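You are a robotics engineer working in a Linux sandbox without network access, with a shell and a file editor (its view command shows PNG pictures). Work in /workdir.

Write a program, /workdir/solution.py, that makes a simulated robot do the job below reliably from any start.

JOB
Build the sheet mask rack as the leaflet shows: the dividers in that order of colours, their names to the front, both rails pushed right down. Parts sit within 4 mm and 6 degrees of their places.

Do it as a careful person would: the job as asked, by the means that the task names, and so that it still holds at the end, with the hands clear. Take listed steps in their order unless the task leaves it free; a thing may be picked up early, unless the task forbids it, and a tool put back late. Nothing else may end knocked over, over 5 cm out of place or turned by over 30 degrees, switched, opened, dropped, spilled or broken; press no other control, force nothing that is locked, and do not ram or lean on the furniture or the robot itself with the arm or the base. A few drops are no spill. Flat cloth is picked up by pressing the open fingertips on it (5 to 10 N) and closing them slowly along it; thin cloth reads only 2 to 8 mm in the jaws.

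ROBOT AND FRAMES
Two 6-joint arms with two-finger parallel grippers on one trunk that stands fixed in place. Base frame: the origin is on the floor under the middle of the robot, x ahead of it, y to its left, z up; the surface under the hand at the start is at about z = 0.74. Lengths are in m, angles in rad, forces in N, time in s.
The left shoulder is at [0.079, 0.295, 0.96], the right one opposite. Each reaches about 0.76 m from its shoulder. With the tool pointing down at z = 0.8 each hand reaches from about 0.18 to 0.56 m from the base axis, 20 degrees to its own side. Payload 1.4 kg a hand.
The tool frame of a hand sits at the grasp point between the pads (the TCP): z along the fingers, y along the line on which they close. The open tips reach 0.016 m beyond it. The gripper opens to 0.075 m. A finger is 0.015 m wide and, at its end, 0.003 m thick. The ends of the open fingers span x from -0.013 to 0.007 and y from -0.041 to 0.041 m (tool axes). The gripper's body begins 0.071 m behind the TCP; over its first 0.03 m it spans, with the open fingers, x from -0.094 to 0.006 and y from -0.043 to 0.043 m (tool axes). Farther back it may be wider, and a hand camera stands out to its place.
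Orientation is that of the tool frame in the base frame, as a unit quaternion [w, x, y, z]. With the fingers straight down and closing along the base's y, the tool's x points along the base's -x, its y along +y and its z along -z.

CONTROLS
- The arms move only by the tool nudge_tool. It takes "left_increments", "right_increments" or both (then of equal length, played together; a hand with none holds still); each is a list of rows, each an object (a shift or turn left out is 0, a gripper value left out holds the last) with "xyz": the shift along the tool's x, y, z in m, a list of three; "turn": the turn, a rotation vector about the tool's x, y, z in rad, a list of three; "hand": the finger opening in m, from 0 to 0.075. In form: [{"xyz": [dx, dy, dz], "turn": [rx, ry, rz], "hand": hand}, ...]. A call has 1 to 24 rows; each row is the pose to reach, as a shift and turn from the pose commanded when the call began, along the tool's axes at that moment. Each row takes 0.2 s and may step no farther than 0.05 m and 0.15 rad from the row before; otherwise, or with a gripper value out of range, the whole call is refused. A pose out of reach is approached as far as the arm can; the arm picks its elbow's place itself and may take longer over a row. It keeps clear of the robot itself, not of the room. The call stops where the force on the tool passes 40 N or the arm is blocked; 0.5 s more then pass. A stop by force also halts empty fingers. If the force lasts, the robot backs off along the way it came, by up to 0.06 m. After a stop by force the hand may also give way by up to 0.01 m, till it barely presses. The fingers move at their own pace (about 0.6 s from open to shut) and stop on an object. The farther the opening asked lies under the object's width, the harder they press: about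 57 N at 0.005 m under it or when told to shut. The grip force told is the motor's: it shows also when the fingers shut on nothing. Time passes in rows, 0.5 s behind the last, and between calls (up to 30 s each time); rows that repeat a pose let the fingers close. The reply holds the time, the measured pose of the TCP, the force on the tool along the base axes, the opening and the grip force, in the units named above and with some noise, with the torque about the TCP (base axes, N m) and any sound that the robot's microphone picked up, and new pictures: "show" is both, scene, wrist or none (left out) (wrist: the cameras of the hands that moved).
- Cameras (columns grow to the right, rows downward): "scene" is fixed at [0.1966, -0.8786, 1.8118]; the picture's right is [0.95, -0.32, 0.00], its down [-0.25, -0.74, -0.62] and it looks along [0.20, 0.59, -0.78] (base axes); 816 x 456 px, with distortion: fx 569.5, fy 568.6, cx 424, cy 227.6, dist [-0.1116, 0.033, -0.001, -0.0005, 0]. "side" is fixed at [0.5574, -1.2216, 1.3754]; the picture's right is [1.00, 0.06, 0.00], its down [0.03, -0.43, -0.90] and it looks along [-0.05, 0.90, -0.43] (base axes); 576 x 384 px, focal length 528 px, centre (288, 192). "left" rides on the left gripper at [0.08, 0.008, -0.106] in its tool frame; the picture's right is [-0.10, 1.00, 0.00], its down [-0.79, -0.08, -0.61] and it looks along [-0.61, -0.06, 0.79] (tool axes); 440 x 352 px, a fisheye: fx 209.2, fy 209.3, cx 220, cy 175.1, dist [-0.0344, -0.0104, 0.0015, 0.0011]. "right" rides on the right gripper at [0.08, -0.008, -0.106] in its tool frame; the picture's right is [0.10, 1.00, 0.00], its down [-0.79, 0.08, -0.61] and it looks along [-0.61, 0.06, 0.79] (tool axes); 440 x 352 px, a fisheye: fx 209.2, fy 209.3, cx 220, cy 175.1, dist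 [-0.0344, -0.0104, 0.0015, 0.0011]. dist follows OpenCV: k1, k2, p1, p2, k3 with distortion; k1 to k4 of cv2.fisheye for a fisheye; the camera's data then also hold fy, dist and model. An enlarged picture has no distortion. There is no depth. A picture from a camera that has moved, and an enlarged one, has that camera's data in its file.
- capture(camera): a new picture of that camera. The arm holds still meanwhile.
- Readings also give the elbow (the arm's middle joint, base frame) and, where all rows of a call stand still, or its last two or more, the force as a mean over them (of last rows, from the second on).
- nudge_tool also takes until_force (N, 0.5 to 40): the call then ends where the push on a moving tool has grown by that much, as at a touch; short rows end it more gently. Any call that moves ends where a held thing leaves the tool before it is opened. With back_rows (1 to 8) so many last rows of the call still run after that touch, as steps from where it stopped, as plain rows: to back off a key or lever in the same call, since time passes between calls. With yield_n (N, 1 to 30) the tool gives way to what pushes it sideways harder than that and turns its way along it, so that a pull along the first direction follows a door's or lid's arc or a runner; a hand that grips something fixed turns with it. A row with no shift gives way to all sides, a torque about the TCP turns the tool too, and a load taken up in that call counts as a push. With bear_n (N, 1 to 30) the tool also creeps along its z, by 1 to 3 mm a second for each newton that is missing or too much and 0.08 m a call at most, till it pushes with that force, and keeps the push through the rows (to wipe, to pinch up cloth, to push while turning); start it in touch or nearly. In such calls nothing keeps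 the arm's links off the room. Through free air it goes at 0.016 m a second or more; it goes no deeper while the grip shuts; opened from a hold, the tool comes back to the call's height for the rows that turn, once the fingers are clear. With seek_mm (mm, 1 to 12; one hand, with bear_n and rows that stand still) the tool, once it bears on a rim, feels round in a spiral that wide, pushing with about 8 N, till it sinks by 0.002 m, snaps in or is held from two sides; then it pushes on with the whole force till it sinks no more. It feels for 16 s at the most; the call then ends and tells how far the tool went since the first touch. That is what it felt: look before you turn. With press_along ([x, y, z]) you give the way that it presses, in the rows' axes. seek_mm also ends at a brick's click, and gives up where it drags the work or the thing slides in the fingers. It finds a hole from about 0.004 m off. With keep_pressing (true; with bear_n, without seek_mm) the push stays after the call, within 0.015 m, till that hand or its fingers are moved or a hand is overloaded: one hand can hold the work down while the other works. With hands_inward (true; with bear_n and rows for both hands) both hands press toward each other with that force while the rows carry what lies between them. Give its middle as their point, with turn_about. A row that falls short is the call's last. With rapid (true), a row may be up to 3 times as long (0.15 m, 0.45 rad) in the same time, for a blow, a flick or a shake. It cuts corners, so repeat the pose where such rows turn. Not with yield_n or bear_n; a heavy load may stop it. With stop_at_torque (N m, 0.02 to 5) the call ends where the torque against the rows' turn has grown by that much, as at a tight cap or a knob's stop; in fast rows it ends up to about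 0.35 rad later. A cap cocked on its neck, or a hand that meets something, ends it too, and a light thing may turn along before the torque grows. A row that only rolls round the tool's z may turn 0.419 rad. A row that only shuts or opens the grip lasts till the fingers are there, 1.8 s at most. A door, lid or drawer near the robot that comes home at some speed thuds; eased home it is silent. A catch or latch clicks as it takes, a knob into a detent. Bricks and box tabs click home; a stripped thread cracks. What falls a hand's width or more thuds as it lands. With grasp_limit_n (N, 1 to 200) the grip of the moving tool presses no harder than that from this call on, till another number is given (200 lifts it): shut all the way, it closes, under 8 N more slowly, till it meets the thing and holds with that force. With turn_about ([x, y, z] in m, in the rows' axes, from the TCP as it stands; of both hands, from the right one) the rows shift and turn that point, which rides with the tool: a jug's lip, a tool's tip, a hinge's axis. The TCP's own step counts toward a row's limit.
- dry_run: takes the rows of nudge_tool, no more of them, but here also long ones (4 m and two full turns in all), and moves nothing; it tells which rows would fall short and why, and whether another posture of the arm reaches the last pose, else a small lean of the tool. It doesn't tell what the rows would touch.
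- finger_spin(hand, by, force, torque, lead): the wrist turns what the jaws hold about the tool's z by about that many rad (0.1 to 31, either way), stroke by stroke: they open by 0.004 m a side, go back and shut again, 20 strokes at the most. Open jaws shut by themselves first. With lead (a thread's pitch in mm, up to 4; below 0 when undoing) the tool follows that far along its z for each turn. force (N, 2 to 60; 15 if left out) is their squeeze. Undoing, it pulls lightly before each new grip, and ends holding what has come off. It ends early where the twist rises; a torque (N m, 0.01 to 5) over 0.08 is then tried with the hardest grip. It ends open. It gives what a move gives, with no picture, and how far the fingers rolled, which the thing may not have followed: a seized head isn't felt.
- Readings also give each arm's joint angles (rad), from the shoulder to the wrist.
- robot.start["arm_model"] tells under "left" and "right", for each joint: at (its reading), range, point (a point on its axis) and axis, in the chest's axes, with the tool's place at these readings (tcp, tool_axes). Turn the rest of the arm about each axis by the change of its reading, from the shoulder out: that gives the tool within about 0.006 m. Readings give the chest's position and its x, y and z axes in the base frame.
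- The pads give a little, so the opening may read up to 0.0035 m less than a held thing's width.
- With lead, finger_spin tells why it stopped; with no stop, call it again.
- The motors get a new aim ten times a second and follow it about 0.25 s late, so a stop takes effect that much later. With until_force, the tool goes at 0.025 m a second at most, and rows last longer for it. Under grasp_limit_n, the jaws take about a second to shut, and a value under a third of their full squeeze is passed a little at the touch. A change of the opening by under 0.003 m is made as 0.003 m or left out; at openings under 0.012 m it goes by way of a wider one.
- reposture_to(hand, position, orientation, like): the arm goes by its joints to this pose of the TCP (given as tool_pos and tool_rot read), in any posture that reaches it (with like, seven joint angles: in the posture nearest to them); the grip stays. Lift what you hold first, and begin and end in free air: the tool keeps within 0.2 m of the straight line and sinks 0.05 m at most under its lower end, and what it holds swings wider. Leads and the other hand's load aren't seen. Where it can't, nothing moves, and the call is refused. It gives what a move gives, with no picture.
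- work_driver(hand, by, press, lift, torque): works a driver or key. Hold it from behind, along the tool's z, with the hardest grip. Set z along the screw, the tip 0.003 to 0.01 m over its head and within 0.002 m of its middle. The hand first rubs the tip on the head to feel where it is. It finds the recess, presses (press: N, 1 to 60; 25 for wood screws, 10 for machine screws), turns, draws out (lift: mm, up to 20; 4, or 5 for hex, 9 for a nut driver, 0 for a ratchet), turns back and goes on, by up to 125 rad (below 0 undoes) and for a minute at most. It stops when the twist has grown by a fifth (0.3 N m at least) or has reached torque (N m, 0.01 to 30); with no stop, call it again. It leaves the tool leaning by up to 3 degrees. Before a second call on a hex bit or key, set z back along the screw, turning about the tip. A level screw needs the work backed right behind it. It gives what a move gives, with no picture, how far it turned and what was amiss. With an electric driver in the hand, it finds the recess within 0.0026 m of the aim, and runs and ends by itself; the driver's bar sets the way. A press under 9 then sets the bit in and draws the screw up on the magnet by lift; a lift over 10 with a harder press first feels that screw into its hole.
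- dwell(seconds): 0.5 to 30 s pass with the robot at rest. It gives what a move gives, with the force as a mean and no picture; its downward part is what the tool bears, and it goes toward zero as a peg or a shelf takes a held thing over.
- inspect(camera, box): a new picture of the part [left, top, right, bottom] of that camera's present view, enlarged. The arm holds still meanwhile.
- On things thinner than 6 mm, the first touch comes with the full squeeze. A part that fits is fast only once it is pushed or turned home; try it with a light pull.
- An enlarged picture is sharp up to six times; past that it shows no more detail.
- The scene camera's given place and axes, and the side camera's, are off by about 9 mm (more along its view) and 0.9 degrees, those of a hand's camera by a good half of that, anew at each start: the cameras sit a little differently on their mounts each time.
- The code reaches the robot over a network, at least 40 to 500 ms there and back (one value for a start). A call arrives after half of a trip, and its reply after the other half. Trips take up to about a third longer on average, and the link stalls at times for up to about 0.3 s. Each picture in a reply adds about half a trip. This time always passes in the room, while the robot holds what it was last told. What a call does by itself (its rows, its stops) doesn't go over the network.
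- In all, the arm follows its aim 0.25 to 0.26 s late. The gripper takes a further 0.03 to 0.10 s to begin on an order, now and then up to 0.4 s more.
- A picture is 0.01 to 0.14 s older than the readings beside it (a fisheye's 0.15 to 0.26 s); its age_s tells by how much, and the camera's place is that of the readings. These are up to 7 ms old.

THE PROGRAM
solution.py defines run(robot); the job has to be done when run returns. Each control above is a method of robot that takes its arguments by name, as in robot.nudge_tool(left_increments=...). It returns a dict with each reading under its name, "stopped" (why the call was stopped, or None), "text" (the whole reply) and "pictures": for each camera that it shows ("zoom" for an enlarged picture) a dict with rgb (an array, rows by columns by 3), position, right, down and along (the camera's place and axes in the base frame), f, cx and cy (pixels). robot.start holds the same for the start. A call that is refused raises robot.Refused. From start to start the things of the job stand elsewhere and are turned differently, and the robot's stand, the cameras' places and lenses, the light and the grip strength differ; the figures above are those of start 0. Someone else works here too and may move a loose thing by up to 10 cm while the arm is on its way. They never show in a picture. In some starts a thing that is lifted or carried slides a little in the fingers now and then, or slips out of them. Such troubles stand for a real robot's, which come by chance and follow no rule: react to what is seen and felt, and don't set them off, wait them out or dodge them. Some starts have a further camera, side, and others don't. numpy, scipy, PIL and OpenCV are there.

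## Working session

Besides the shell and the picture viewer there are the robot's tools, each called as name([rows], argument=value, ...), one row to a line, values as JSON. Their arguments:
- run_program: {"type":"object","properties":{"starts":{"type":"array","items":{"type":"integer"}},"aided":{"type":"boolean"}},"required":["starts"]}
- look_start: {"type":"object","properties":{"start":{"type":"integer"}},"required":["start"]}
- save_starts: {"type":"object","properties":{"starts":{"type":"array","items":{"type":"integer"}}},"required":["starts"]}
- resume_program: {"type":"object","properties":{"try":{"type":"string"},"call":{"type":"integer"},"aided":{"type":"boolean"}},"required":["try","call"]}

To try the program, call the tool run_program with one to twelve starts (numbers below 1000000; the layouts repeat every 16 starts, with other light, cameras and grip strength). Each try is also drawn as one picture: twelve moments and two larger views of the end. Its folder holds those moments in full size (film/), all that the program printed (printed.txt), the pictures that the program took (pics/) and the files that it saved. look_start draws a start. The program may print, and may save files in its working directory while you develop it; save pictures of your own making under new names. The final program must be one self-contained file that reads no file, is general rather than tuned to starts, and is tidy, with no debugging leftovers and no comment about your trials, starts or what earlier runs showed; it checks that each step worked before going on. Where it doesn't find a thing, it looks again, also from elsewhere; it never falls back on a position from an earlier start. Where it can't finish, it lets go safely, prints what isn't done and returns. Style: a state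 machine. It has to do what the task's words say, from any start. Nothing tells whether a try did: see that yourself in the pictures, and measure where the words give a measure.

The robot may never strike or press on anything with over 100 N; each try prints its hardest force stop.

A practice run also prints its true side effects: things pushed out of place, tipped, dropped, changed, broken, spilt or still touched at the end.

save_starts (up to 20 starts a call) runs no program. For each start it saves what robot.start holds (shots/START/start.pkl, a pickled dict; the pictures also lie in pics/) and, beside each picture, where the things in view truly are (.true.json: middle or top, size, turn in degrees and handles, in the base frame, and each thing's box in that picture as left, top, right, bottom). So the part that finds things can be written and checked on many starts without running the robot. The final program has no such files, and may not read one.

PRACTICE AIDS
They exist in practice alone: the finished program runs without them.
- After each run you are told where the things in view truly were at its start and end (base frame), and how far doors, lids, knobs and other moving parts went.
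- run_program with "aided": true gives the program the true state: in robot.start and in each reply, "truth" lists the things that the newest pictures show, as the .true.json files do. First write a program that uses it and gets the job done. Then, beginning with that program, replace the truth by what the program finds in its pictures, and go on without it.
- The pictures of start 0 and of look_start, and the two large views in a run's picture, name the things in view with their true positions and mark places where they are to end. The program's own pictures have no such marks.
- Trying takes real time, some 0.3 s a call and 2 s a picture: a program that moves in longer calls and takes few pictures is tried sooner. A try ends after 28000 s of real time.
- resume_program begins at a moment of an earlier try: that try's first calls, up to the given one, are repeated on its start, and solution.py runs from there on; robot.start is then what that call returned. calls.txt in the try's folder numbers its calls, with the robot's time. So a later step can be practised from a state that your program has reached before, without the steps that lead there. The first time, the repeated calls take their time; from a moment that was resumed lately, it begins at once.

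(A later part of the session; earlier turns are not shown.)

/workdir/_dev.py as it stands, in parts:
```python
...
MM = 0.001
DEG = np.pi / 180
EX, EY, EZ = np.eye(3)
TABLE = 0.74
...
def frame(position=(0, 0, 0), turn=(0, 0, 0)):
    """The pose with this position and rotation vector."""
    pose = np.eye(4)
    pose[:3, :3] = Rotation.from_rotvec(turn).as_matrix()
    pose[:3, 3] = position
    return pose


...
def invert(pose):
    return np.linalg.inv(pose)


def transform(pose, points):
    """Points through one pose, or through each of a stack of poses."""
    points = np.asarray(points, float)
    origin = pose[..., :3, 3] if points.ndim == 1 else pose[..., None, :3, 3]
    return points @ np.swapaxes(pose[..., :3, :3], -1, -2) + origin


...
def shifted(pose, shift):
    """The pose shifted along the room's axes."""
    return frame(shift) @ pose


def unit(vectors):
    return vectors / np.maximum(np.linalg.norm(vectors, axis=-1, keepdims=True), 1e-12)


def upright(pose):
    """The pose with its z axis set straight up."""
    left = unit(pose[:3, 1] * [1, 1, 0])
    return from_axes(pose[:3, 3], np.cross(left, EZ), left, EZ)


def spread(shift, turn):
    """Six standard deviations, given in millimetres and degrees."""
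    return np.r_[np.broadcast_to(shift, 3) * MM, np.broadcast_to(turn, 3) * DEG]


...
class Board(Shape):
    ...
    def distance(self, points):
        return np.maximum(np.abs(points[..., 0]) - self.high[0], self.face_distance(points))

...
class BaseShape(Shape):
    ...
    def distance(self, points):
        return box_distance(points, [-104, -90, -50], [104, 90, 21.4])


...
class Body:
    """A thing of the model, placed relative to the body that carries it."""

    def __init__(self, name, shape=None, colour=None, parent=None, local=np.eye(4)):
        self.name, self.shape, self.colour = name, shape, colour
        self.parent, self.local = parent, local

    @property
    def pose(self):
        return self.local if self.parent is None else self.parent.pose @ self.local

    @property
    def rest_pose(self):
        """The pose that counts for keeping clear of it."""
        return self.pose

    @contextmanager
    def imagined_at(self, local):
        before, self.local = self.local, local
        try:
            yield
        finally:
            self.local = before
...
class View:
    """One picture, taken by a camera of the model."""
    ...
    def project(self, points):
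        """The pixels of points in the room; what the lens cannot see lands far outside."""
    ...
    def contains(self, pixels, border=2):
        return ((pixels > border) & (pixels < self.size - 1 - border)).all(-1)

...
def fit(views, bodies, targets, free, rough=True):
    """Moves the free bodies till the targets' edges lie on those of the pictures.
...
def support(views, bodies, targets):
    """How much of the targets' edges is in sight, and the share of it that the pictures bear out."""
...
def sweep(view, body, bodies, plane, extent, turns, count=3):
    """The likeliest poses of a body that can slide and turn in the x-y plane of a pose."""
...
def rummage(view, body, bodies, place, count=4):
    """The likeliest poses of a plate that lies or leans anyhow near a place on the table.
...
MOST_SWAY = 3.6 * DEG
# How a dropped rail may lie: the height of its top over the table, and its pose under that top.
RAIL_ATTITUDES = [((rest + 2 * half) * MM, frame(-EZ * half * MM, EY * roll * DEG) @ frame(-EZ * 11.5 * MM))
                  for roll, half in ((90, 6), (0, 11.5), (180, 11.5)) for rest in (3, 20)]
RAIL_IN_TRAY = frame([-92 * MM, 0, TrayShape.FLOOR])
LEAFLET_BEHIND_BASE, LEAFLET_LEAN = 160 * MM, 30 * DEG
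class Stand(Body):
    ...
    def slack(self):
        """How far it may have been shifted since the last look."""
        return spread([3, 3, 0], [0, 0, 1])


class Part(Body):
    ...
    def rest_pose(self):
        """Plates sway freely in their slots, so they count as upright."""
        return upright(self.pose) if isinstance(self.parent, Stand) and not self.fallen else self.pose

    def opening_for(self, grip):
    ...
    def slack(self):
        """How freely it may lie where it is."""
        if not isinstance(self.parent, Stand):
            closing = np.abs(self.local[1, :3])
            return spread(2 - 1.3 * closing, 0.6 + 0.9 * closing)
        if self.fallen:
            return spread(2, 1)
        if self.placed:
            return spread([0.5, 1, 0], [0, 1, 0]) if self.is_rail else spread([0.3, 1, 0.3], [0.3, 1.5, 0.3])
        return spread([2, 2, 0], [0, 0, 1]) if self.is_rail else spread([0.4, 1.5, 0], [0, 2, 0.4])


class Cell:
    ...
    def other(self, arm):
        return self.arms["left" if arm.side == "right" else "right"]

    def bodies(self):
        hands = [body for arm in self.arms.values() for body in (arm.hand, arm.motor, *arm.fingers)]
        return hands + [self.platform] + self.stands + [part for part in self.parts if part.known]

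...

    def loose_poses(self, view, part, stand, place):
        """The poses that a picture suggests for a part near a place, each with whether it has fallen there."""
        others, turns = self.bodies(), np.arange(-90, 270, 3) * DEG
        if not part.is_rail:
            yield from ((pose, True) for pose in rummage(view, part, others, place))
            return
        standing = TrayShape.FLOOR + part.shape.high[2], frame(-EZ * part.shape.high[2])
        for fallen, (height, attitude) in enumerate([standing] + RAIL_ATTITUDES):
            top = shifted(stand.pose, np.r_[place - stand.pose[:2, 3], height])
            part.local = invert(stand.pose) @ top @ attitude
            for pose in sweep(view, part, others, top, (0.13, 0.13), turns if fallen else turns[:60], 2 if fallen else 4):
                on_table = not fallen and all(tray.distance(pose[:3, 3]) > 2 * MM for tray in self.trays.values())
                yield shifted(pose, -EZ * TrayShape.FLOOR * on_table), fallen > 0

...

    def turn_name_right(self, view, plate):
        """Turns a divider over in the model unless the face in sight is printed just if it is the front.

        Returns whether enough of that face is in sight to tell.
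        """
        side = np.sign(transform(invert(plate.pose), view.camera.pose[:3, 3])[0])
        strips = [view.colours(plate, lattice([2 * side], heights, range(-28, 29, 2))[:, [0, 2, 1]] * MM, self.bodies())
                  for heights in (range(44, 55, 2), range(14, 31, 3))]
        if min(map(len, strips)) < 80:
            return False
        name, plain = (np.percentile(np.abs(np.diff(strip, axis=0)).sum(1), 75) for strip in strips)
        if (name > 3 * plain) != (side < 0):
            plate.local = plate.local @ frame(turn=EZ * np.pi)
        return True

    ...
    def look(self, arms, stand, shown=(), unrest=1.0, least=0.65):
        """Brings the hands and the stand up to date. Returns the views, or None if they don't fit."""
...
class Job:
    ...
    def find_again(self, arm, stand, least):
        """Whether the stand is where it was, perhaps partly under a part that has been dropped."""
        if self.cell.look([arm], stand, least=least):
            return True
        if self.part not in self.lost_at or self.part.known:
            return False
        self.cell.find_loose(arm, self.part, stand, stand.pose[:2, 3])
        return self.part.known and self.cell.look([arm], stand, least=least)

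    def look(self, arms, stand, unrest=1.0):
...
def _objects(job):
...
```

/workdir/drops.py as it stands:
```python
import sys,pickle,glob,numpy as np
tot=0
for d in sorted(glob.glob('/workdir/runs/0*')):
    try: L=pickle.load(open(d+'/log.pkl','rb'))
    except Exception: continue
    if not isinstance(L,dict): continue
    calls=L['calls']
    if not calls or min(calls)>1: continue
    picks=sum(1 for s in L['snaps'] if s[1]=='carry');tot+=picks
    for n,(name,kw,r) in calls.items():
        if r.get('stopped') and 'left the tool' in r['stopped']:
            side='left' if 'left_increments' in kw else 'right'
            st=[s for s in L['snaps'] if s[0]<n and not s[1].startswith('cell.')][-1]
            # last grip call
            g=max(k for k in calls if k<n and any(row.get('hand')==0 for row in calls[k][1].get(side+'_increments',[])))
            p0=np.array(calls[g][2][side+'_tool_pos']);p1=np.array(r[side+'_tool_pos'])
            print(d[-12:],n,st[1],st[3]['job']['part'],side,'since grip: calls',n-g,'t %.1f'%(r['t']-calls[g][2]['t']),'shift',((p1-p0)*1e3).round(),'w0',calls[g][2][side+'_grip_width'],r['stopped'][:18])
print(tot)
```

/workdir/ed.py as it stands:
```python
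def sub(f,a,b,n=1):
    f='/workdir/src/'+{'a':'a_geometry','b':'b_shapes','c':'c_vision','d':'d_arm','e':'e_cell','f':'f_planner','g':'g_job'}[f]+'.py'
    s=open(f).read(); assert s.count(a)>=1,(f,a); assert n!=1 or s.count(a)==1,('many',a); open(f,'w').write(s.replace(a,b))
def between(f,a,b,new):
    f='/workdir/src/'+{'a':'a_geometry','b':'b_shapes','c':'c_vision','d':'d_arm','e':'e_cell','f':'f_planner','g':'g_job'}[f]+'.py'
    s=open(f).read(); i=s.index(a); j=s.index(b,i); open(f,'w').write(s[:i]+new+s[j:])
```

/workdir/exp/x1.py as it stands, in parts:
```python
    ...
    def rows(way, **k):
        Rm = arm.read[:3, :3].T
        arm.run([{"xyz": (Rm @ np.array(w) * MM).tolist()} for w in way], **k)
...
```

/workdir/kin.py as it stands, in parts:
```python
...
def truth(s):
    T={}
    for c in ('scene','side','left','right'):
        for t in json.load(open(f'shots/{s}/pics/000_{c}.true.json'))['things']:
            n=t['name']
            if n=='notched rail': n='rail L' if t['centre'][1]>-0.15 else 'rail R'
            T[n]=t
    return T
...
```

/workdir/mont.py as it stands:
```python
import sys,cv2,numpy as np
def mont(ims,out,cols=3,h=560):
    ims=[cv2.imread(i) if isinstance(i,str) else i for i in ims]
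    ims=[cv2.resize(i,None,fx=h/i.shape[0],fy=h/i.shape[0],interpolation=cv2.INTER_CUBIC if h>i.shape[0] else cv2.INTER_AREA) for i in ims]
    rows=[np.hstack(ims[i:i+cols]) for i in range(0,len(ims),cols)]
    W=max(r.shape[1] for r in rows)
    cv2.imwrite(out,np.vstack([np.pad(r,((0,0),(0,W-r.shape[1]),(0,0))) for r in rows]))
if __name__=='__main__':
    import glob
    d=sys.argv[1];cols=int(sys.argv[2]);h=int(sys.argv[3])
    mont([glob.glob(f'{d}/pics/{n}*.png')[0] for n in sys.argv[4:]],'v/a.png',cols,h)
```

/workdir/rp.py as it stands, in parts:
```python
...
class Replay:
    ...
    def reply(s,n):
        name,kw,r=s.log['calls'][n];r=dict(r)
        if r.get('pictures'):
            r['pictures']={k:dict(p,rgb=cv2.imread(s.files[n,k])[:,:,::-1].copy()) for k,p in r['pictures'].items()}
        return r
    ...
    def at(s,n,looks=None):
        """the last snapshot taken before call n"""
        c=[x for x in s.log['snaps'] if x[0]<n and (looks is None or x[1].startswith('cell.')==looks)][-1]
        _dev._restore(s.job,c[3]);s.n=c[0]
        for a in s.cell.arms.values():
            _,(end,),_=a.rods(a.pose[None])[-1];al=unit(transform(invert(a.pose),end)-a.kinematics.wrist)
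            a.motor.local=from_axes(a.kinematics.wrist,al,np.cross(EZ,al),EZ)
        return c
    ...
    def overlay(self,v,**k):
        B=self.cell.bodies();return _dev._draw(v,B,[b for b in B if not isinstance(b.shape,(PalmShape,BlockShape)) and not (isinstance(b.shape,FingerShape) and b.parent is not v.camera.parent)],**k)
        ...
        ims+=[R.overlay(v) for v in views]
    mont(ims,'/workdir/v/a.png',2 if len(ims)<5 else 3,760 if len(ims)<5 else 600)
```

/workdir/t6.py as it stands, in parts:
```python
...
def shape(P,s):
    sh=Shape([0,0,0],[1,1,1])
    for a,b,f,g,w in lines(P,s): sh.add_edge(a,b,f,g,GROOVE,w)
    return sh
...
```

```bash
cd /workdir && cat _dev.py | head -60; cat dv.py | head -80; cat regress.py
```

```text
"""Builds the sheet mask rack.

The hand cameras keep a model of the table up to date by fitting the parts' edges to their
pictures. The right hand sets every part while the left hand watches from the side; parts from
the left tray are handed over first. Every part's frame has x to the back, y to the left, z up.
"""
import itertools
from collections import Counter
from contextlib import contextmanager, suppress
from functools import cache
from operator import itemgetter

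import cv2
import numpy as np
from scipy.optimize import linear_sum_assignment
from scipy.sparse.csgraph import dijkstra
from scipy.spatial.transform import Rotation

MM = 0.001
DEG = np.pi / 180
EX, EY, EZ = np.eye(3)
TABLE = 0.74


# ---------------------------------------------------------------------------------- geometry

def frame(position=(0, 0, 0), turn=(0, 0, 0)):
    """The pose with this position and rotation vector."""
    pose = np.eye(4)
    pose[:3, :3] = Rotation.from_rotvec(turn).as_matrix()
    pose[:3, 3] = position
    return pose


def from_axes(position, *axes):
    u, _, vt = np.linalg.svd(np.column_stack(axes))
    pose = frame(position)
    pose[:3, :3] = u @ vt
    return pose


def invert(pose):
    return np.linalg.inv(pose)


def transform(pose, points):
    """Points through one pose, or through each of a stack of poses."""
    points = np.asarray(points, float)
    origin = pose[..., :3, 3] if points.ndim == 1 else pose[..., None, :3, 3]
    return points @ np.swapaxes(pose[..., :3, :3], -1, -2) + origin


def difference(a, b):
    """Shift and turn that lead from pose a to pose b, along a's axes."""
    step = invert(a) @ b
    return np.r_[step[:3, 3], Rotation.from_matrix(step[:3, :3]).as_rotvec()]


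def moved(pose, step):
    return pose @ frame(step[:3], step[3:])
"""offline helpers on top of src"""
import glob,pickle,time,sys,json
_src=''.join(open(f).read() for f in sorted(glob.glob('/workdir/src/*.py')))
open('/workdir/_lib.py','w').write(_src)
from _lib import *
from mont import mont
np.set_printoptions(precision=3,suppress=True,linewidth=200)
def q2T(p,q):
    T=np.eye(4);T[:3,:3]=Rotation.from_quat([*q[1:],q[0]]).as_matrix();T[:3,3]=p;return T
def camT(p): return from_axes(p['position'],p['right'],p['down'],p['along'])
def draw(view,bodies,targets,s=2,gain=1.3,box=None):
    im=cv2.resize(np.clip(view.rgb[:,:,::-1]*gain,0,255).astype(np.uint8),None,fx=s,fy=s,interpolation=cv2.INTER_CUBIC)
    for t in targets:
        tr=Traces(view,t,bodies)
        if not len(tr.weight): continue
        o,st=tr.search(8);ok=agreement(o,st,np.zeros(len(o)),1.0).max(1)/0.25
        for p,k,g in zip(tr.pixels,tr.kind,ok):
            c=(0,255,0) if g>.6 else (0,255,255) if g>.3 else (0,0,255)
            if k==SEAM: c=(255,255,0) if g>.5 else (255,0,255)
            cv2.circle(im,tuple(np.round(((p+.5)*s-.5)*16).astype(int)),12,c,-1,cv2.LINE_AA,4)
    if box: im=im[box[1]*s:box[3]*s,box[0]*s:box[2]*s]
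    return im
"""python3 regress.py RUN [from to]: replays every look with the present code; prints weak or wrong ones"""
import sys,rp,time
from rp import *
R=Replay(sys.argv[1]);lo,hi=(int(sys.argv[2]),int(sys.argv[3])) if len(sys.argv)>2 else (0,1e9)
errs=[];t0=time.time();cnt=0;sh=[]
for a in R.log['snaps']:
    if a[1] not in('cell.look','cell.look_at_load') or not lo<=a[0]<=hi: continue
    R.at(a[0]+1,True);c=R.cell;p=R.job.part;L={x.load:x.load.local for x in c.arms.values() if x.load}
    name,res,views=R.relook(a[0]+1);n=R.n;cnt+=1;msg=''
    bad=not res
    for b,l in L.items():
        d=difference(l,b.local)/spread(1,1);s=support(views,c.bodies(),[b])[1];msg+=' load %.0f/%.0f s%.2f'%(np.linalg.norm(d[:3]),np.linalg.norm(d[3:]),s)
        bad|=np.abs(d).max()>5 or s<.78
    if name=='cell.look':
        stand=rp._dev._objects(R.job)[a[2][0][1][1]]
        for v in views:
            s=support([v],c.bodies(),c.fixtures(stand));msg+=' [%s %.0f %.2f]'%(v.camera.name[0],*s);bad|=s[1]<.8;sh.append(s[1])
        T=[t for k in range(a[0]+1,n+1) for t in R.log['calls'][k][2].get('truth') or []]
        B=[t for t in T if t['name']=='grooved base'];P=[t for t in T if p and(t['name']==p.name or p.is_rail and 'rail' in t['name'])]
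        if B and P and stand is c.base and p.known and (p.parent is c.base or p in L and len(views)>1):
            tb=frame([*B[0]['centre'][:2],B[0]['centre'][2]-.0115],EZ*np.radians(B[0]['yaw']+90))
            m=transform(invert(c.base.pose)@p.pose,(p.shape.low+p.shape.high)/2)
            e=min((m-transform(invert(tb),t['centre']) for t in P),key=np.linalg.norm)/MM
            errs.append(e);msg+=' err %s'%e.round(1);bad|=np.abs(e).max()>3
    if bad: print(n,name[5:],'ok' if res else 'FAIL',p and p.name[:9],msg,flush=True)
errs=np.array(errs);print(cnt,'looks %.1fs each; mean share %.3f;'%((time.time()-t0)/cnt,np.mean(sh)),len(errs),'median',np.median(errs,0).round(1),'p90',np.percentile(np.abs(errs),90,axis=0).round(1))
```

```bash
cd /workdir && timeout 500 python3 drops.py; cat runs/038_start103/trace.txt | sed -n '/left rail/,$p' | cut -c1-190 | head -70
```

```text
/024_start45 429 pick ('@ref', 'left rail') left since grip: calls 1 t 1.7 shift [-0.  0. 30.] w0 0.0109 stopped in row 5 (
/025_start71 467 approach ('@ref', 'right rail') right since grip: calls 2 t 4.5 shift [-34.  82.  86.] w0 0.0108 stopped in row 7 (
/025_start71 585 recover ('@ref', 'right rail') right since grip: calls 2 t 3.6 shift [-23.  20.  87.] w0 0.0219 stopped in row 5 (
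/029_start84 490 pick ('@ref', 'right rail') right since grip: calls 1 t 1.6 shift [ 1. -0. 29.] w0 0.0109 stopped in row 5 (
/029_start93 389 approach ('@ref', 'right rail') right since grip: calls 2 t 4.1 shift [16. 17. 83.] w0 0.0108 stopped in row 6 (
/032_start96 413 pick ('@ref', 'right rail') right since grip: calls 1 t 1.5 shift [ 0.  1. 29.] w0 0.011 stopped in row 5 (
/032_start99 96 approach ('@ref', 'back plate') right since grip: calls 19 t 51.1 shift [-108.  129.  105.] w0 0.0032 stopped in row 13 
038_start102 184 hand_over ('@ref', 'olive divider') left since grip: calls 2 t 5.3 shift [-11. -29. 113.] w0 0.0032 stopped in row 6 (
038_start103 449 hand_over ('@ref', 'left rail') left since grip: calls 2 t 8.8 shift [56. 89. 98.] w0 0.0109 stopped in row 20 
038_start106 415 pick ('@ref', 'right rail') right since grip: calls 1 t 1.6 shift [ 0.  1. 29.] w0 0.011 stopped in row 5 (
038_start111 501 put_back ('@ref', 'left rail') left since grip: calls 2 t 5.5 shift [  3.  43. 104.] w0 0.0115 stopped in row 6 (
038_start111 608 pick ('@ref', 'right rail') right since grip: calls 1 t 1.6 shift [-1.  0. 29.] w0 0.0109 stopped in row 5 (
038_start111 657 approach ('@ref', 'right rail') right since grip: calls 2 t 4.5 shift [19. 34. 68.] w0 0.0109 stopped in row 5 (
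829
405 t970 cpu210 RETRIEVE left rail right 
405 t970 cpu211 PICK left rail left y+53 z26 h-1 l-40
      409 look ok Lhand 5.7/0.4 [l 73 0.97]
      411 look ok Lhand 0.4/0.1 [l 68 0.96]
      413 look ok Lhand 0.8/0.1 [l 71 0.97]
   call 415 STOP stopped in row 3 (left hand): the force on the tool changed by as much as was as  
pick: the left arm was stopped: stopped in row 3 (left hand): the force on the tool changed by as much as was asked; the commanded pose now lies on the row's line, as far along as the tool g
415 t994 cpu212 RECOVER left rail left 
420 t1010 cpu212 SURVEY left rail left 
      423 look ok base 1.1/0.0 Rhand 0.8/0.3 [r 694 0.94] off [213.39 138.94 -61.    -1.22   1.59 -98.11] sway 4.5 4.9 4.8 4.8 4.7 4.7 4.6
      425 look ok Rtray 0.8/0.2 Rhand 0.9/0.3 [r 373 0.98]
      426 take_stock - Rhand 0.2/0.1 [r 332 0.98]
      431 look ok base 0.7/0.2 Lhand 0.6/0.1 [l 689 0.93] off [213.17 138.37 -61.    -1.22   1.59 -98.27] sway 4.5 4.5 4.6 4.6 4.7 4.6 4.5
      433 look ok Ltray 2.1/0.4 Lhand 2.0/0.3 [l 387 0.96]
      434 take_stock - Lhand 0.5/0.1 [l 333 0.97]
435 t1055 cpu221 NEXT_PART left rail left 
435 t1055 cpu221 RETRIEVE left rail left 
435 t1055 cpu222 PICK left rail left y-76 z29 h+1 l-20
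      439 look ok Lhand 3.1/0.6 [l 46 0.95]
      441 look ok Lhand 1.2/0.3 [l 46 0.95]
      443 look ok Lhand 0.1/0.3 [l 52 0.95]
448 t1083 cpu223 CARRY left rail left y-77 z32 h+1 l-20
448 t1083 cpu223 HAND_OVER left rail left y-77 z32 h+1 l-20
   call 449 STOP stopped in row 20 (left hand): the held thing left the tool; the commanded pose   
hand_over: the left rail has slipped out
449 t1090 cpu224 RECOVER left rail left y-77 z32 h+1 l-20
451 t1096 cpu224 SURVEY left rail left y-77 z32 h+1 l-20
      453 look ok base 0.7/0.0 Rhand 0.5/0.2 [r 690 0.93] sway 4.6 4.9 4.9 4.8 4.7 4.7 4.6
      455 look ok Rtray 0.5/0.0 Rhand 0.6/0.2 [r 371 0.98]
      456 take_stock - Rhand 0.2/0.0 [r 332 0.99]
      461 look ok base 0.9/0.1 Lhand 0.9/0.1 [l 698 0.93] sway 4.4 4.8 4.7 4.6 4.7 4.6 4.5
      463 look ok Ltray 1.2/0.2 Lhand 1.0/0.2 [l 347 0.93]
      464 take_stock - Lhand 0.4/0.1 [l 333 0.95]
      477 find_loose ok at [350.99 132.38 739.15] up [ 0.13 -0.06  0.99] [l 78 0.97]
478 t1157 cpu242 NEXT_PART left rail left 
478 t1157 cpu242 RETRIEVE left rail left 
478 t1157 cpu243 PICK left rail left y-19 z30 h-1 l+20
      481 look ok Lhand 12.9/2.5 [l 72 0.78]
      483 look ok Lhand 0.9/0.3 [l 73 0.81]
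      485 look ok Lhand 2.2/0.7 [l 68 0.75]
   call 487 STOP stopped in row 4 (left hand): the force on the tool changed by as much as was as  
pick: the left arm was stopped: stopped in row 4 (left hand): the force on the tool changed by as much as was asked; the commanded pose now lies on the row's line, as far along as the tool g
487 t1176 cpu244 RECOVER left rail left 
489 t1183 cpu244 SURVEY left rail left 
      491 look ok base 0.5/0.0 Rhand 0.5/0.1 [r 704 0.94] off [ 215.95  118.83  -57.04  -19.7    -3.84 -174.57] sway 4.8 4.9 4.9 4.8 4.7 4.6 4.6
      493 look ok Rtray 0.2/0.0 Rhand 0.9/0.2 [r 369 0.98]
      494 take_stock - Rhand 0.2/0.0 [r 330 0.99]
      499 look ok base 0.7/0.0 Lhand 0.8/0.2 [l 704 0.93] off [ 215.37  118.95  -57.04  -19.7    -3.83 -174.59] sway 4.2 4.8 4.6 4.6 4.8 4.6 4.6
      501 look ok Ltray 1.1/0.1 Lhand 1.6/0.3 [l 325 0.93]
      502 take_stock - Lhand 0.6/0.2 [l 328 0.96]
503 t1225 cpu252 NEXT_PART left rail left 
503 t1225 cpu252 RETRIEVE left rail left 
503 t1225 cpu253 PICK left rail left y+76 z29 h-1 l-20
      506 look ok Lhand 4.1/0.2 [l 45 0.96]
      508 look ok Lhand 0.2/0.0 [l 46 0.96]
      510 look ok Lhand 0.1/0.0 [l 53 0.96]
pick: the fingers missed the left rail
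514 t1248 cpu254 RECOVER left rail left 
517 t1257 cpu254 SURVEY left rail left 
      519 look ok base 1.2/0.0 Rhand 0.4/0.2 [r 698 0.93] sway 4.8 5.0 4.8 4.7 4.7 4.7 4.6
      521 look ok Rtray 0.2/0.0 Rhand 0.3/0.0 [r 372 0.98]
      522 take_stock - Rhand 0.1/0.0 [r 331 0.99]
   call 524    thud, thud
      527 look ok base 1.0/0.0 Lhand 0.8/0.1 [l 703 0.93] sway 4.2 4.7 4.7 4.7 4.8 4.6 4.6
      529 look ok Ltray 3.2/0.2 Lhand 3.1/0.2 [l 341 0.95]
      530 take_stock - Lhand 0.6/0.2 [l 335 0.97]
      547 find_loose FAIL at [357.73 119.87 734.01] up [0.22 0.02 0.98] [l 4 0.00]
548 t1325 cpu277 NEXT_PART left rail left 
548 t1325 cpu277 SEARCH left rail left 
      550 look ok Ltray 0.6/0.0 Lhand 0.7/0.3 [l 343 0.92]
```

```bash
cd /workdir && cp -r src src_bak_ctx13 && python3 - <<'E'
from ed import *
between('e','# How a dropped rail may lie','RAIL_IN_TRAY','''# How a rail may stand or lie: its roll, the height of its top over the table, and its pose under that top.
RAIL_ATTITUDES = [(roll, (ground + 2 * half) * MM, frame(-EZ * half * MM, EY * roll * DEG) @ frame(-EZ * 11.5 * MM))
                  for ground in (3, 19) for roll, half in ((0, 11.5), (90, 6), (180, 11.5))]
''')
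sub('e','''        """Plates sway freely in their slots, so they count as upright."""
        return upright(self.pose) if isinstance(self.parent, Stand) and not self.fallen else self.pose
''','''        """Plates sway freely in their slots, so they count as upright."""
        return upright(self.pose) if isinstance(self.parent, Stand) and not self.loose else self.pose
''')
sub('e','''    @property
    def rest_pose(self):
        """Plates''','''    @property
    def grounded(self):
        """Whether it is a rail that stands or lies on the table or on a stand, not on the plates."""
        return self.is_rail and isinstance(self.parent, Stand) and self.local[2, 3] < 2 * BaseShape.TOP

    @property
    def rest_pose(self):
        """Plates''')
sub('e','''        if self.fallen:
            return spread(2, 1)
        if self.placed:''','''        if self.grounded:
            upward = np.abs(self.pose[2, :3])
            return spread(2 - 1.7 * upward, 0.2 + 0.8 * upward + 2 * EY * self.fallen)
        if self.fallen:
            return spread(2, 1)
        if self.placed:''')
between('e','    def loose_poses','    def turn_name_right','''    def bed(self, rail):
        """Lowers and pitches a rail till the table or the stands bear it on both sides of its middle."""
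        pose = rail.pose @ frame(EZ * rail.shape.high[2] / 2)
        along, foot = unit(pose[:3, 1] * [1, 1, 0]), np.r_[pose[:2, 3], TABLE]
        steps, heights, slopes = np.arange(-90, 91) * MM, np.arange(24) * MM, np.linspace(-0.25, 0.25, 101)
        points = foot + steps[:, None, None] * along + heights[:, None] * EZ
        ground = (heights * np.any([stand.distance(points) < 0.1 * MM for stand in self.stands], axis=0)).max(1)
        lifts = (ground - slopes[:, None] * steps).max(1)
        best = np.argmin(lifts + np.abs(slopes) * MM)
        turn = frame(turn=np.cross(pose[:3, 1], unit(along + slopes[best] * EZ)))
        middle = foot + EZ * (lifts[best] + np.abs(pose[2, :3]) @ (rail.shape.high * [1, 0, 0.5]))
        rail.local = invert(rail.parent.pose) @ frame(middle) @ turn @ frame(-pose[:3, 3]) @ rail.pose

    def loose_poses(self, view, part, stand, place):
        """The poses that a picture suggests for a part near a place, each with whether it has fallen there."""
        others, turns = self.bodies(), np.arange(-90, 270, 3) * DEG
        if not part.is_rail:
            yield from ((pose, True) for pose in rummage(view, part, others, place))
            return
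        for roll, height, attitude in RAIL_ATTITUDES:
            top = shifted(stand.pose, np.r_[place - stand.pose[:2, 3], height])
            part.local = invert(stand.pose) @ top @ attitude
            for pose in sweep(view, part, others, top, (0.13, 0.13), turns if roll == 90 else turns[:60]):
                yield pose, roll > 0

    def find_loose(self, arm, part, stand, place):
        """Searches round a place for a standing rail or a fallen part; each likely find gets a close look."""
        part.known, part.parent = False, stand
        others, best = self.bodies(), (0.78, part.local, part.fallen, False)
        for pose, part.fallen in self.loose_poses(self.view(arm), part, stand, place):
            part.local = invert(stand.pose) @ pose
            if min(other.distance(transform(part.pose, part.shape.face)).min() for other in others) < -8 * MM:
                continue
            view = self.view(arm, transform(part.pose, part.shape.surface * 1.3))
            if part.has_name and not self.turn_name_right(view, part):
                continue
            for size in (3, 2, 1):
                if part.grounded:
                    self.bed(part)
                fit([view], others, [part], {part: size * part.slack()})
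            seen, share = support([view], others, [part])
            best = max(best, (share * min(seen / 55, 1), part.local, part.fallen, True), key=itemgetter(0))
            if best[0] > 0.9:
                break
        _, part.local, part.fallen, part.known = best

''')
E
cat > t58.py <<'E'
"""t58.py RUN[:call]... replays find_loose with stand-in zooms; prints candidates and truth. -v draws the winners"""
from rp import *
import _dev
ims=[]
def cands(R,n,verbose):
    cell=R.cell
    c=R.at(n,True);O=_dev._objects(R.job)
    a,k=c[2];arm,part,stand=[O[x[1]] for x in a[:3]]
    later=[s[0] for s in R.log['snaps'] if s[0]>c[0]][0]
    ks=[k for k in range(c[0]+1,later+1) if R.log['calls'][k][0] in('capture','inspect')]
    k=c[0]
    while R.log['calls'].get(k,[0])[0] in('capture','inspect'):
        if arm.side in R.log['calls'][k][1].values(): ks.append(k)
        k-=1
    V=[View(list(R.reply(k)['pictures'].values())[0],arm.camera) for k in ks]
    last=[None]
    def view(arm,points=None):
        if points is None: return V[0]
        pts=transform(part.pose,part.shape.surface)
        last[0]=max(V,key=lambda v:(v.contains(v.project(pts),6).mean()>.97,v.focal[0]));return last[0]
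    cell.view=view
    T=[t for k in ks for t in R.log['calls'][k][2].get('truth') or []]
    sup=_dev.support;rows=[]
    def spy(v,o,t):
        r=sup(v,o,t)
        if t==[part]: rows.append((r[1]*min(r[0]/55,1),'%s f%.0f %s %s %.0f %.2f'%('F' if part.fallen else 'S',v[0].focal[0],(transform(part.pose,(part.shape.low+part.shape.high)/2)/MM).round(),part.pose[2,:3],*r),v[0],part.local))
        return r
    _dev.support=spy;t0=time.time()
    try: cell.find_loose(arm,part,stand,a[3])
    finally: _dev.support=sup;del cell.view
    P={str(np.round(np.array(t['centre'])*1e3))+str(t.get('size'))+str(t.get('yaw')) for t in T if t['name']==part.name or part.is_rail and 'rail' in t['name']}
    print(R.dir[-12:],n,part.name,'known' if part.known else 'NOT','%d cands %.0fs'%(len(rows),time.time()-t0),'truth',list(P)[:2])
    order=sorted(range(len(rows)),key=lambda i:-rows[i][0])
    for i in order[:verbose]: print('    #%d'%i,rows[i][1])
    if rows:
        part.local=rows[order[0]][3];part.known=True;ims.append(R.overlay(rows[order[0]][2]))
args=[a for a in sys.argv[1:] if a[0]!='-'];verbose=int(([a[1:] for a in sys.argv if a[0]=='-']+['2'])[0])
for a in args:
    R=Replay(a.split(':')[0])
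    for n in [int(x) for x in a.split(':')[1:]] or [s[0]+1 for s in R.log['snaps'] if s[1]=='cell.find_loose']: cands(R,n,verbose)
mont(ims[:9],'/workdir/v/a.png',2 if len(ims)<5 else 3,760 if len(ims)<5 else 600)
E
(python3 t58.py 038_start100 038_start108 038_start109 038_start106 > /tmp/a.txt 2>&1 &  python3 t58.py 038_start103 038_start111 -3 > /tmp/b.txt 2>&1; wait); cat /tmp/a.txt /tmp/b.txt | cut -c1-200
```

```text
038_start100 9 right rail known 16 cands 10s truth ['[367. 154. 755.][0.012, 0.194, 0.023]2.0', '[ 386. -420.  755.][0.012, 0.194, 0.023]4.0']
    #7 S f390 [ 393. -418.  755.] [0.01 0.   1.  ] 134 0.88
    #0 S f390 [ 393. -418.  755.] [0.01 0.   1.  ] 134 0.88
038_start100 35 left rail NOT 18 cands 13s truth ['[367. 154. 755.][0.012, 0.194, 0.023]2.0', '[ 386. -420.  755.][0.012, 0.194, 0.023]4.0']
    #0 S f415 [362. 160. 756.] [ 0.02 -0.    1.  ] 92 0.78
    #9 S f415 [361. 173. 755.] [ 0.01 -0.    1.  ] 135 0.74
038_start108 9 right rail known 18 cands 11s truth ['[361. 103. 755.][0.012, 0.194, 0.023]3.0', '[ 387. -444.  755.][0.012, 0.194, 0.023]2.0']
    #2 S f385 [ 398. -441.  755.] [0. 0. 1.] 133 0.86
    #11 S f385 [ 398. -441.  755.] [0. 0. 1.] 133 0.86
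038_start108 35 left rail NOT 18 cands 10s truth ['[361. 103. 755.][0.012, 0.194, 0.023]3.0', '[ 387. -444.  755.][0.012, 0.194, 0.023]2.0']
    #2 S f425 [347. 102. 755.] [0.02 0.   1.  ] 94 0.77
    #0 S f425 [346. 103. 756.] [ 0.02 -0.    1.  ] 93 0.76
038_start109 12 right rail known 18 cands 10s truth ['[ 246. -394.  755.][0.012, 0.194, 0.023]-7.0', '[241. 183. 755.][0.012, 0.194, 0.023]-2.0']
    #0 S f387 [ 252. -397.  755.] [ 0. -0.  1.] 119 0.87
    #10 S f387 [ 252. -397.  755.] [ 0. -0.  1.] 119 0.87
038_start109 43 left rail known 18 cands 9s truth ['[ 246. -394.  755.][0.012, 0.194, 0.023]-7.0', '[241. 183. 755.][0.012, 0.194, 0.023]-2.0']
    #0 S f377 [254. 197. 755.] [0.01 0.   1.  ] 86 0.84
    #9 S f377 [254. 197. 755.] [0.01 0.   1.  ] 86 0.84
038_start106 9 right rail known 17 cands 9s truth ['[ 340. -435.  755.][0.012, 0.194, 0.023]-10.0', '[325. 176. 755.][0.012, 0.194, 0.023]7.0']
    #0 S f386 [ 344. -436.  755.] [-0.  0.  1.] 86 0.82
    #8 S f386 [ 344. -436.  755.] [-0.  0.  1.] 86 0.82
038_start106 35 left rail known 18 cands 10s truth ['[ 340. -435.  755.][0.012, 0.194, 0.023]-10.0', '[325. 176. 755.][0.012, 0.194, 0.023]7.0']
    #9 S f366 [311. 180. 755.] [-0.01  0.    1.  ] 84 0.81
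    #0 S f386 [311. 179. 755.] [-0.01  0.    1.  ] 84 0.80
038_start106 426 right rail known 18 cands 10s truth ['[ 342. -434.  755.][0.012, 0.194, 0.023]-10.0', '[ 438. -109.  810.][0.012, 0.194, 0.023]87.0']
    #1 S f403 [ 355. -434.  755.] [ 0.01 -0.    1.  ] 89 0.80
    #11 S f403 [ 355. -434.  755.] [ 0.01 -0.    1.  ] 89 0.80
038_start103 9 right rail known 18 cands 12s truth ['[ 395. -467.  755.][0.012, 0.194, 0.023]15.0', '[374. 116. 755.][0.012, 0.194, 0.023]-9.0']
    #9 S f392 [ 401. -462.  755.] [0.01 0.   1.  ] 129 0.86
    #0 S f392 [ 401. -462.  755.] [0.01 0.   1.  ] 129 0.86
    #6 F f392 [ 403. -462.  756.] [-0.19 -0.   -0.98] 138 0.67
038_start103 35 left rail known 18 cands 13s truth ['[ 395. -467.  755.][0.012, 0.194, 0.023]15.0', '[374. 116. 755.][0.012, 0.194, 0.023]-9.0']
    #0 S f396 [371. 131. 755.] [-0.01  0.    1.  ] 134 0.87
    #9 S f396 [371. 131. 755.] [-0.01  0.    1.  ] 134 0.87
    #6 F f396 [372. 130. 757.] [-0.17 -0.   -0.98] 145 0.66
038_start103 465 left rail known 4 cands 3s truth ['[ 395. -467.  755.][0.012, 0.194, 0.023]15.0', '[355. 127. 762.][0.012, 0.194, 0.023]-9.0']
    #3 F f606 [348. 130. 761.] [-1.   -0.03 -0.03] 77 0.95
    #1 S f606 [347. 137. 761.] [-0.01 -0.05  1.  ] 105 0.78
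    #0 S f606 [347. 137. 761.] [-0.01 -0.05  1.  ] 105 0.77
038_start103 531 left rail NOT 17 cands 10s truth ['[ 395. -467.  755.][0.012, 0.194, 0.023]15.0', '[-218.  193.   34.][0.012, 0.194, 0.023]-66.0']
    #5 F f209 [292. 230. 746.] [-1.   -0.    0.04] 49 0.60
    #1 S f209 [293. 119. 761.] [-0.01 -0.1   0.99] 41 0.68
    #10 S f453 [457. -52. 751.] [ 0. -0.  1.] 132 0.46
038_start103 551 left rail NOT 18 cands 12s truth ['[ 395. -467.  755.][0.012, 0.194, 0.023]15.0', '[-218.  193.   34.][0.012, 0.194, 0.023]-66.0']
    #1 S f379 [285.  73. 760.] [ 0.01 -0.08  1.  ] 126 0.58
    #10 S f379 [284.  87. 759.] [ 0.01 -0.08  1.  ] 129 0.56
    #2 S f512 [284. 127. 752.] [ 0.01 -0.    1.  ] 143 0.52
038_start103 571 left rail known 1 cands 2s truth ['[ 395. -467.  755.][0.012, 0.194, 0.023]15.0', '[-218.  193.   34.][0.012, 0.194, 0.023]-66.0']
    #0 S f391 [ 407. -466.  755.] [0. 0. 1.] 126 0.97
038_start103 627 right rail NOT 18 cands 10s truth ['[-218.  193.   34.][0.012, 0.194, 0.023]-66.0', '[484. -92. 810.][0.012, 0.194, 0.023]89.0']
    #0 S f429 [ 470. -551.  760.] [ 0.01 -0.04  1.  ] 144 0.37
    #3 F f429 [ 511. -573.  747.] [-1.   -0.    0.05] 141 0.34
    #10 S f552 [ 358. -629.  752.] [0. 0. 1.] 92 0.29
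038_start103 654 right rail NOT 18 cands 11s truth ['[484. -92. 810.][0.012, 0.194, 0.023]89.0', '[-218.  193.   34.][0.012, 0.194, 0.023]-67.0']
    #0 S f458 [ 469. -552.  760.] [ 0.   -0.04  1.  ] 150 0.38
    #13 F f498 [ 497. -335.  752.] [-0.98 -0.   -0.21] 141 0.30
    #7 F f423 [ 479. -550.  756.] [-0.  0. -1.] 161 0.30
038_start103 674 right rail NOT 18 cands 10s truth ['[484. -92. 810.][0.012, 0.194, 0.023]89.0', '[-218.  193.   34.][0.012, 0.194, 0.023]-67.0']
    #9 S f490 [470. -53. 751.] [ 0. -0.  1.] 128 0.54
    #11 S f490 [473. -53. 752.] [0. 0. 1.] 127 0.52
    #10 S f490 [534. -65. 773.] [ 0.01 -0.    1.  ] 96 0.47
038_start103 694 right rail NOT 14 cands 9s truth ['[484. -92. 810.][0.012, 0.194, 0.023]89.0', '[-218.  193.   34.][0.012, 0.194, 0.023]-67.0']
    #7 S f352 [ 385. -178.  773.] [ 0.02 -0.    1.  ] 143 0.57
    #6 S f484 [ 385. -159.  773.] [0.03 0.   1.  ] 149 0.55
    #1 S f484 [ 385. -154.  773.] [0.03 0.   1.  ] 148 0.55
038_start103 705 right rail NOT 18 cands 11s truth ['[484. -92. 810.][0.012, 0.194, 0.023]89.0', '[-218.  193.   34.][0.012, 0.194, 0.023]-67.0']
    #3 F f365 [ 316. -547.  747.] [-1.   -0.   -0.07] 119 0.45
    #10 S f545 [ 493. -246.  764.] [-0.    0.14  0.99] 126 0.40
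    #12 F f365 [ 316. -547.  746.] [-1.   -0.   -0.06] 138 0.39
038_start103 725 right rail NOT 18 cands 10s truth ['[484. -92. 810.][0.012, 0.194, 0.023]89.0', '[-218.  193.   34.][0.012, 0.194, 0.023]-67.0']
    #9 S f383 [271. 235. 752.] [-0.01  0.    1.  ] 97 0.51
    #3 F f383 [290. 238. 747.] [-0.99  0.   -0.13] 142 0.44
    #6 F f383 [284. 234. 752.] [-0.12 -0.   -0.99] 137 0.42
038_start103 745 right rail NOT 11 cands 10s truth ['[484. -92. 810.][0.012, 0.194, 0.023]89.0', '[-218.  193.   34.][0.012, 0.194, 0.023]-67.0']
    #0 S f626 [ 383. -163.  773.] [-0.  0.  1.] 144 0.53
    #5 F f395 [ 389. -161.  770.] [-0.94  0.   -0.34] 98 0.51
    #1 F f626 [ 384. -161.  773.] [-0.12  0.   -0.99] 172 0.51
038_start103 756 right rail NOT 15 cands 10s truth ['[484. -92. 810.][0.012, 0.194, 0.023]89.0', '[-218.  193.   34.][0.012, 0.194, 0.023]-67.0']
    #0 S f481 [ 491. -242.  752.] [-0.03  0.    1.  ] 124 0.74
    #6 S f481 [ 491. -242.  752.] [-0.03  0.    1.  ] 124 0.74
    #2 S f481 [ 477. -245.  762.] [-0.02  0.11  0.99] 133 0.73
038_start111 9 right rail known 16 cands 11s truth ['[373. 125. 755.][0.012, 0.194, 0.023]3.0', '[ 381. -401.  755.][0.012, 0.194, 0.023]-2.0']
    #7 S f426 [ 390. -401.  755.] [ 0.01 -0.    1.  ] 134 0.89
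    #0 S f426 [ 390. -401.  755.] [ 0.01 -0.    1.  ] 134 0.89
    #8 S f587 [ 475. -256.  752.] [-0.02  0.    1.  ] 100 0.69
038_start111 35 left rail known 18 cands 10s truth ['[373. 125. 755.][0.012, 0.194, 0.023]3.0', '[ 381. -401.  755.][0.012, 0.194, 0.023]-2.0']
    #0 S f418 [384. 138. 755.] [0.01 0.   1.  ] 130 0.90
    #1 S f418 [384. 138. 755.] [0.01 0.   1.  ] 130 0.90
    #2 S f418 [384. 138. 755.] [0. 0. 1.] 130 0.90
038_start111 518 left rail known 4 cands 4s truth ['[ 344. -403.  755.][0.012, 0.194, 0.023]0.0', '[390. 137. 750.][0.012, 0.194, 0.023]-172.0']
    #3 F f440 [403. 147. 750.] [-1.   -0.    0.03] 118 0.97
    #2 S f440 [409. 152. 756.] [ 0.03 -0.    1.  ] 90 0.80
    #0 S f440 [410. 152. 756.] [ 0.04 -0.    1.  ] 90 0.80
038_start111 619 right rail known 17 cands 11s truth ['[ 489. -100.  810.][0.012, 0.194, 0.023]82.0', '[ 345. -401.  755.][0.012, 0.194, 0.023]-1.0']
    #0 S f417 [ 341. -398.  755.] [ 0. -0.  1.] 90 0.80
    #9 S f417 [ 341. -398.  755.] [ 0. -0.  1.] 90 0.80
    #16 F f516 [ 483. -256.  752.] [ 0.15 -0.   -0.99] 111 0.76
038_start111 666 right rail known 4 cands 3s truth ['[ 489. -100.  810.][0.012, 0.194, 0.023]82.0', '[ 345. -386.  750.][0.012, 0.194, 0.023]-165.0']
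    #3 F f421 [ 343. -382.  750.] [-0.99  0.   -0.17] 118 0.92
    #2 S f421 [ 346. -379.  755.] [-0.01  0.    1.  ] 87 0.85
    #1 S f557 [ 461. -252.  752.] [-0.04  0.    1.  ] 119 0.70
```

```bash
cd /workdir && python3 t58.py 038_start100:36 038_start108:36 038_start106:427 038_start111:667 -0 >/dev/null
```

```text
(no output)
```

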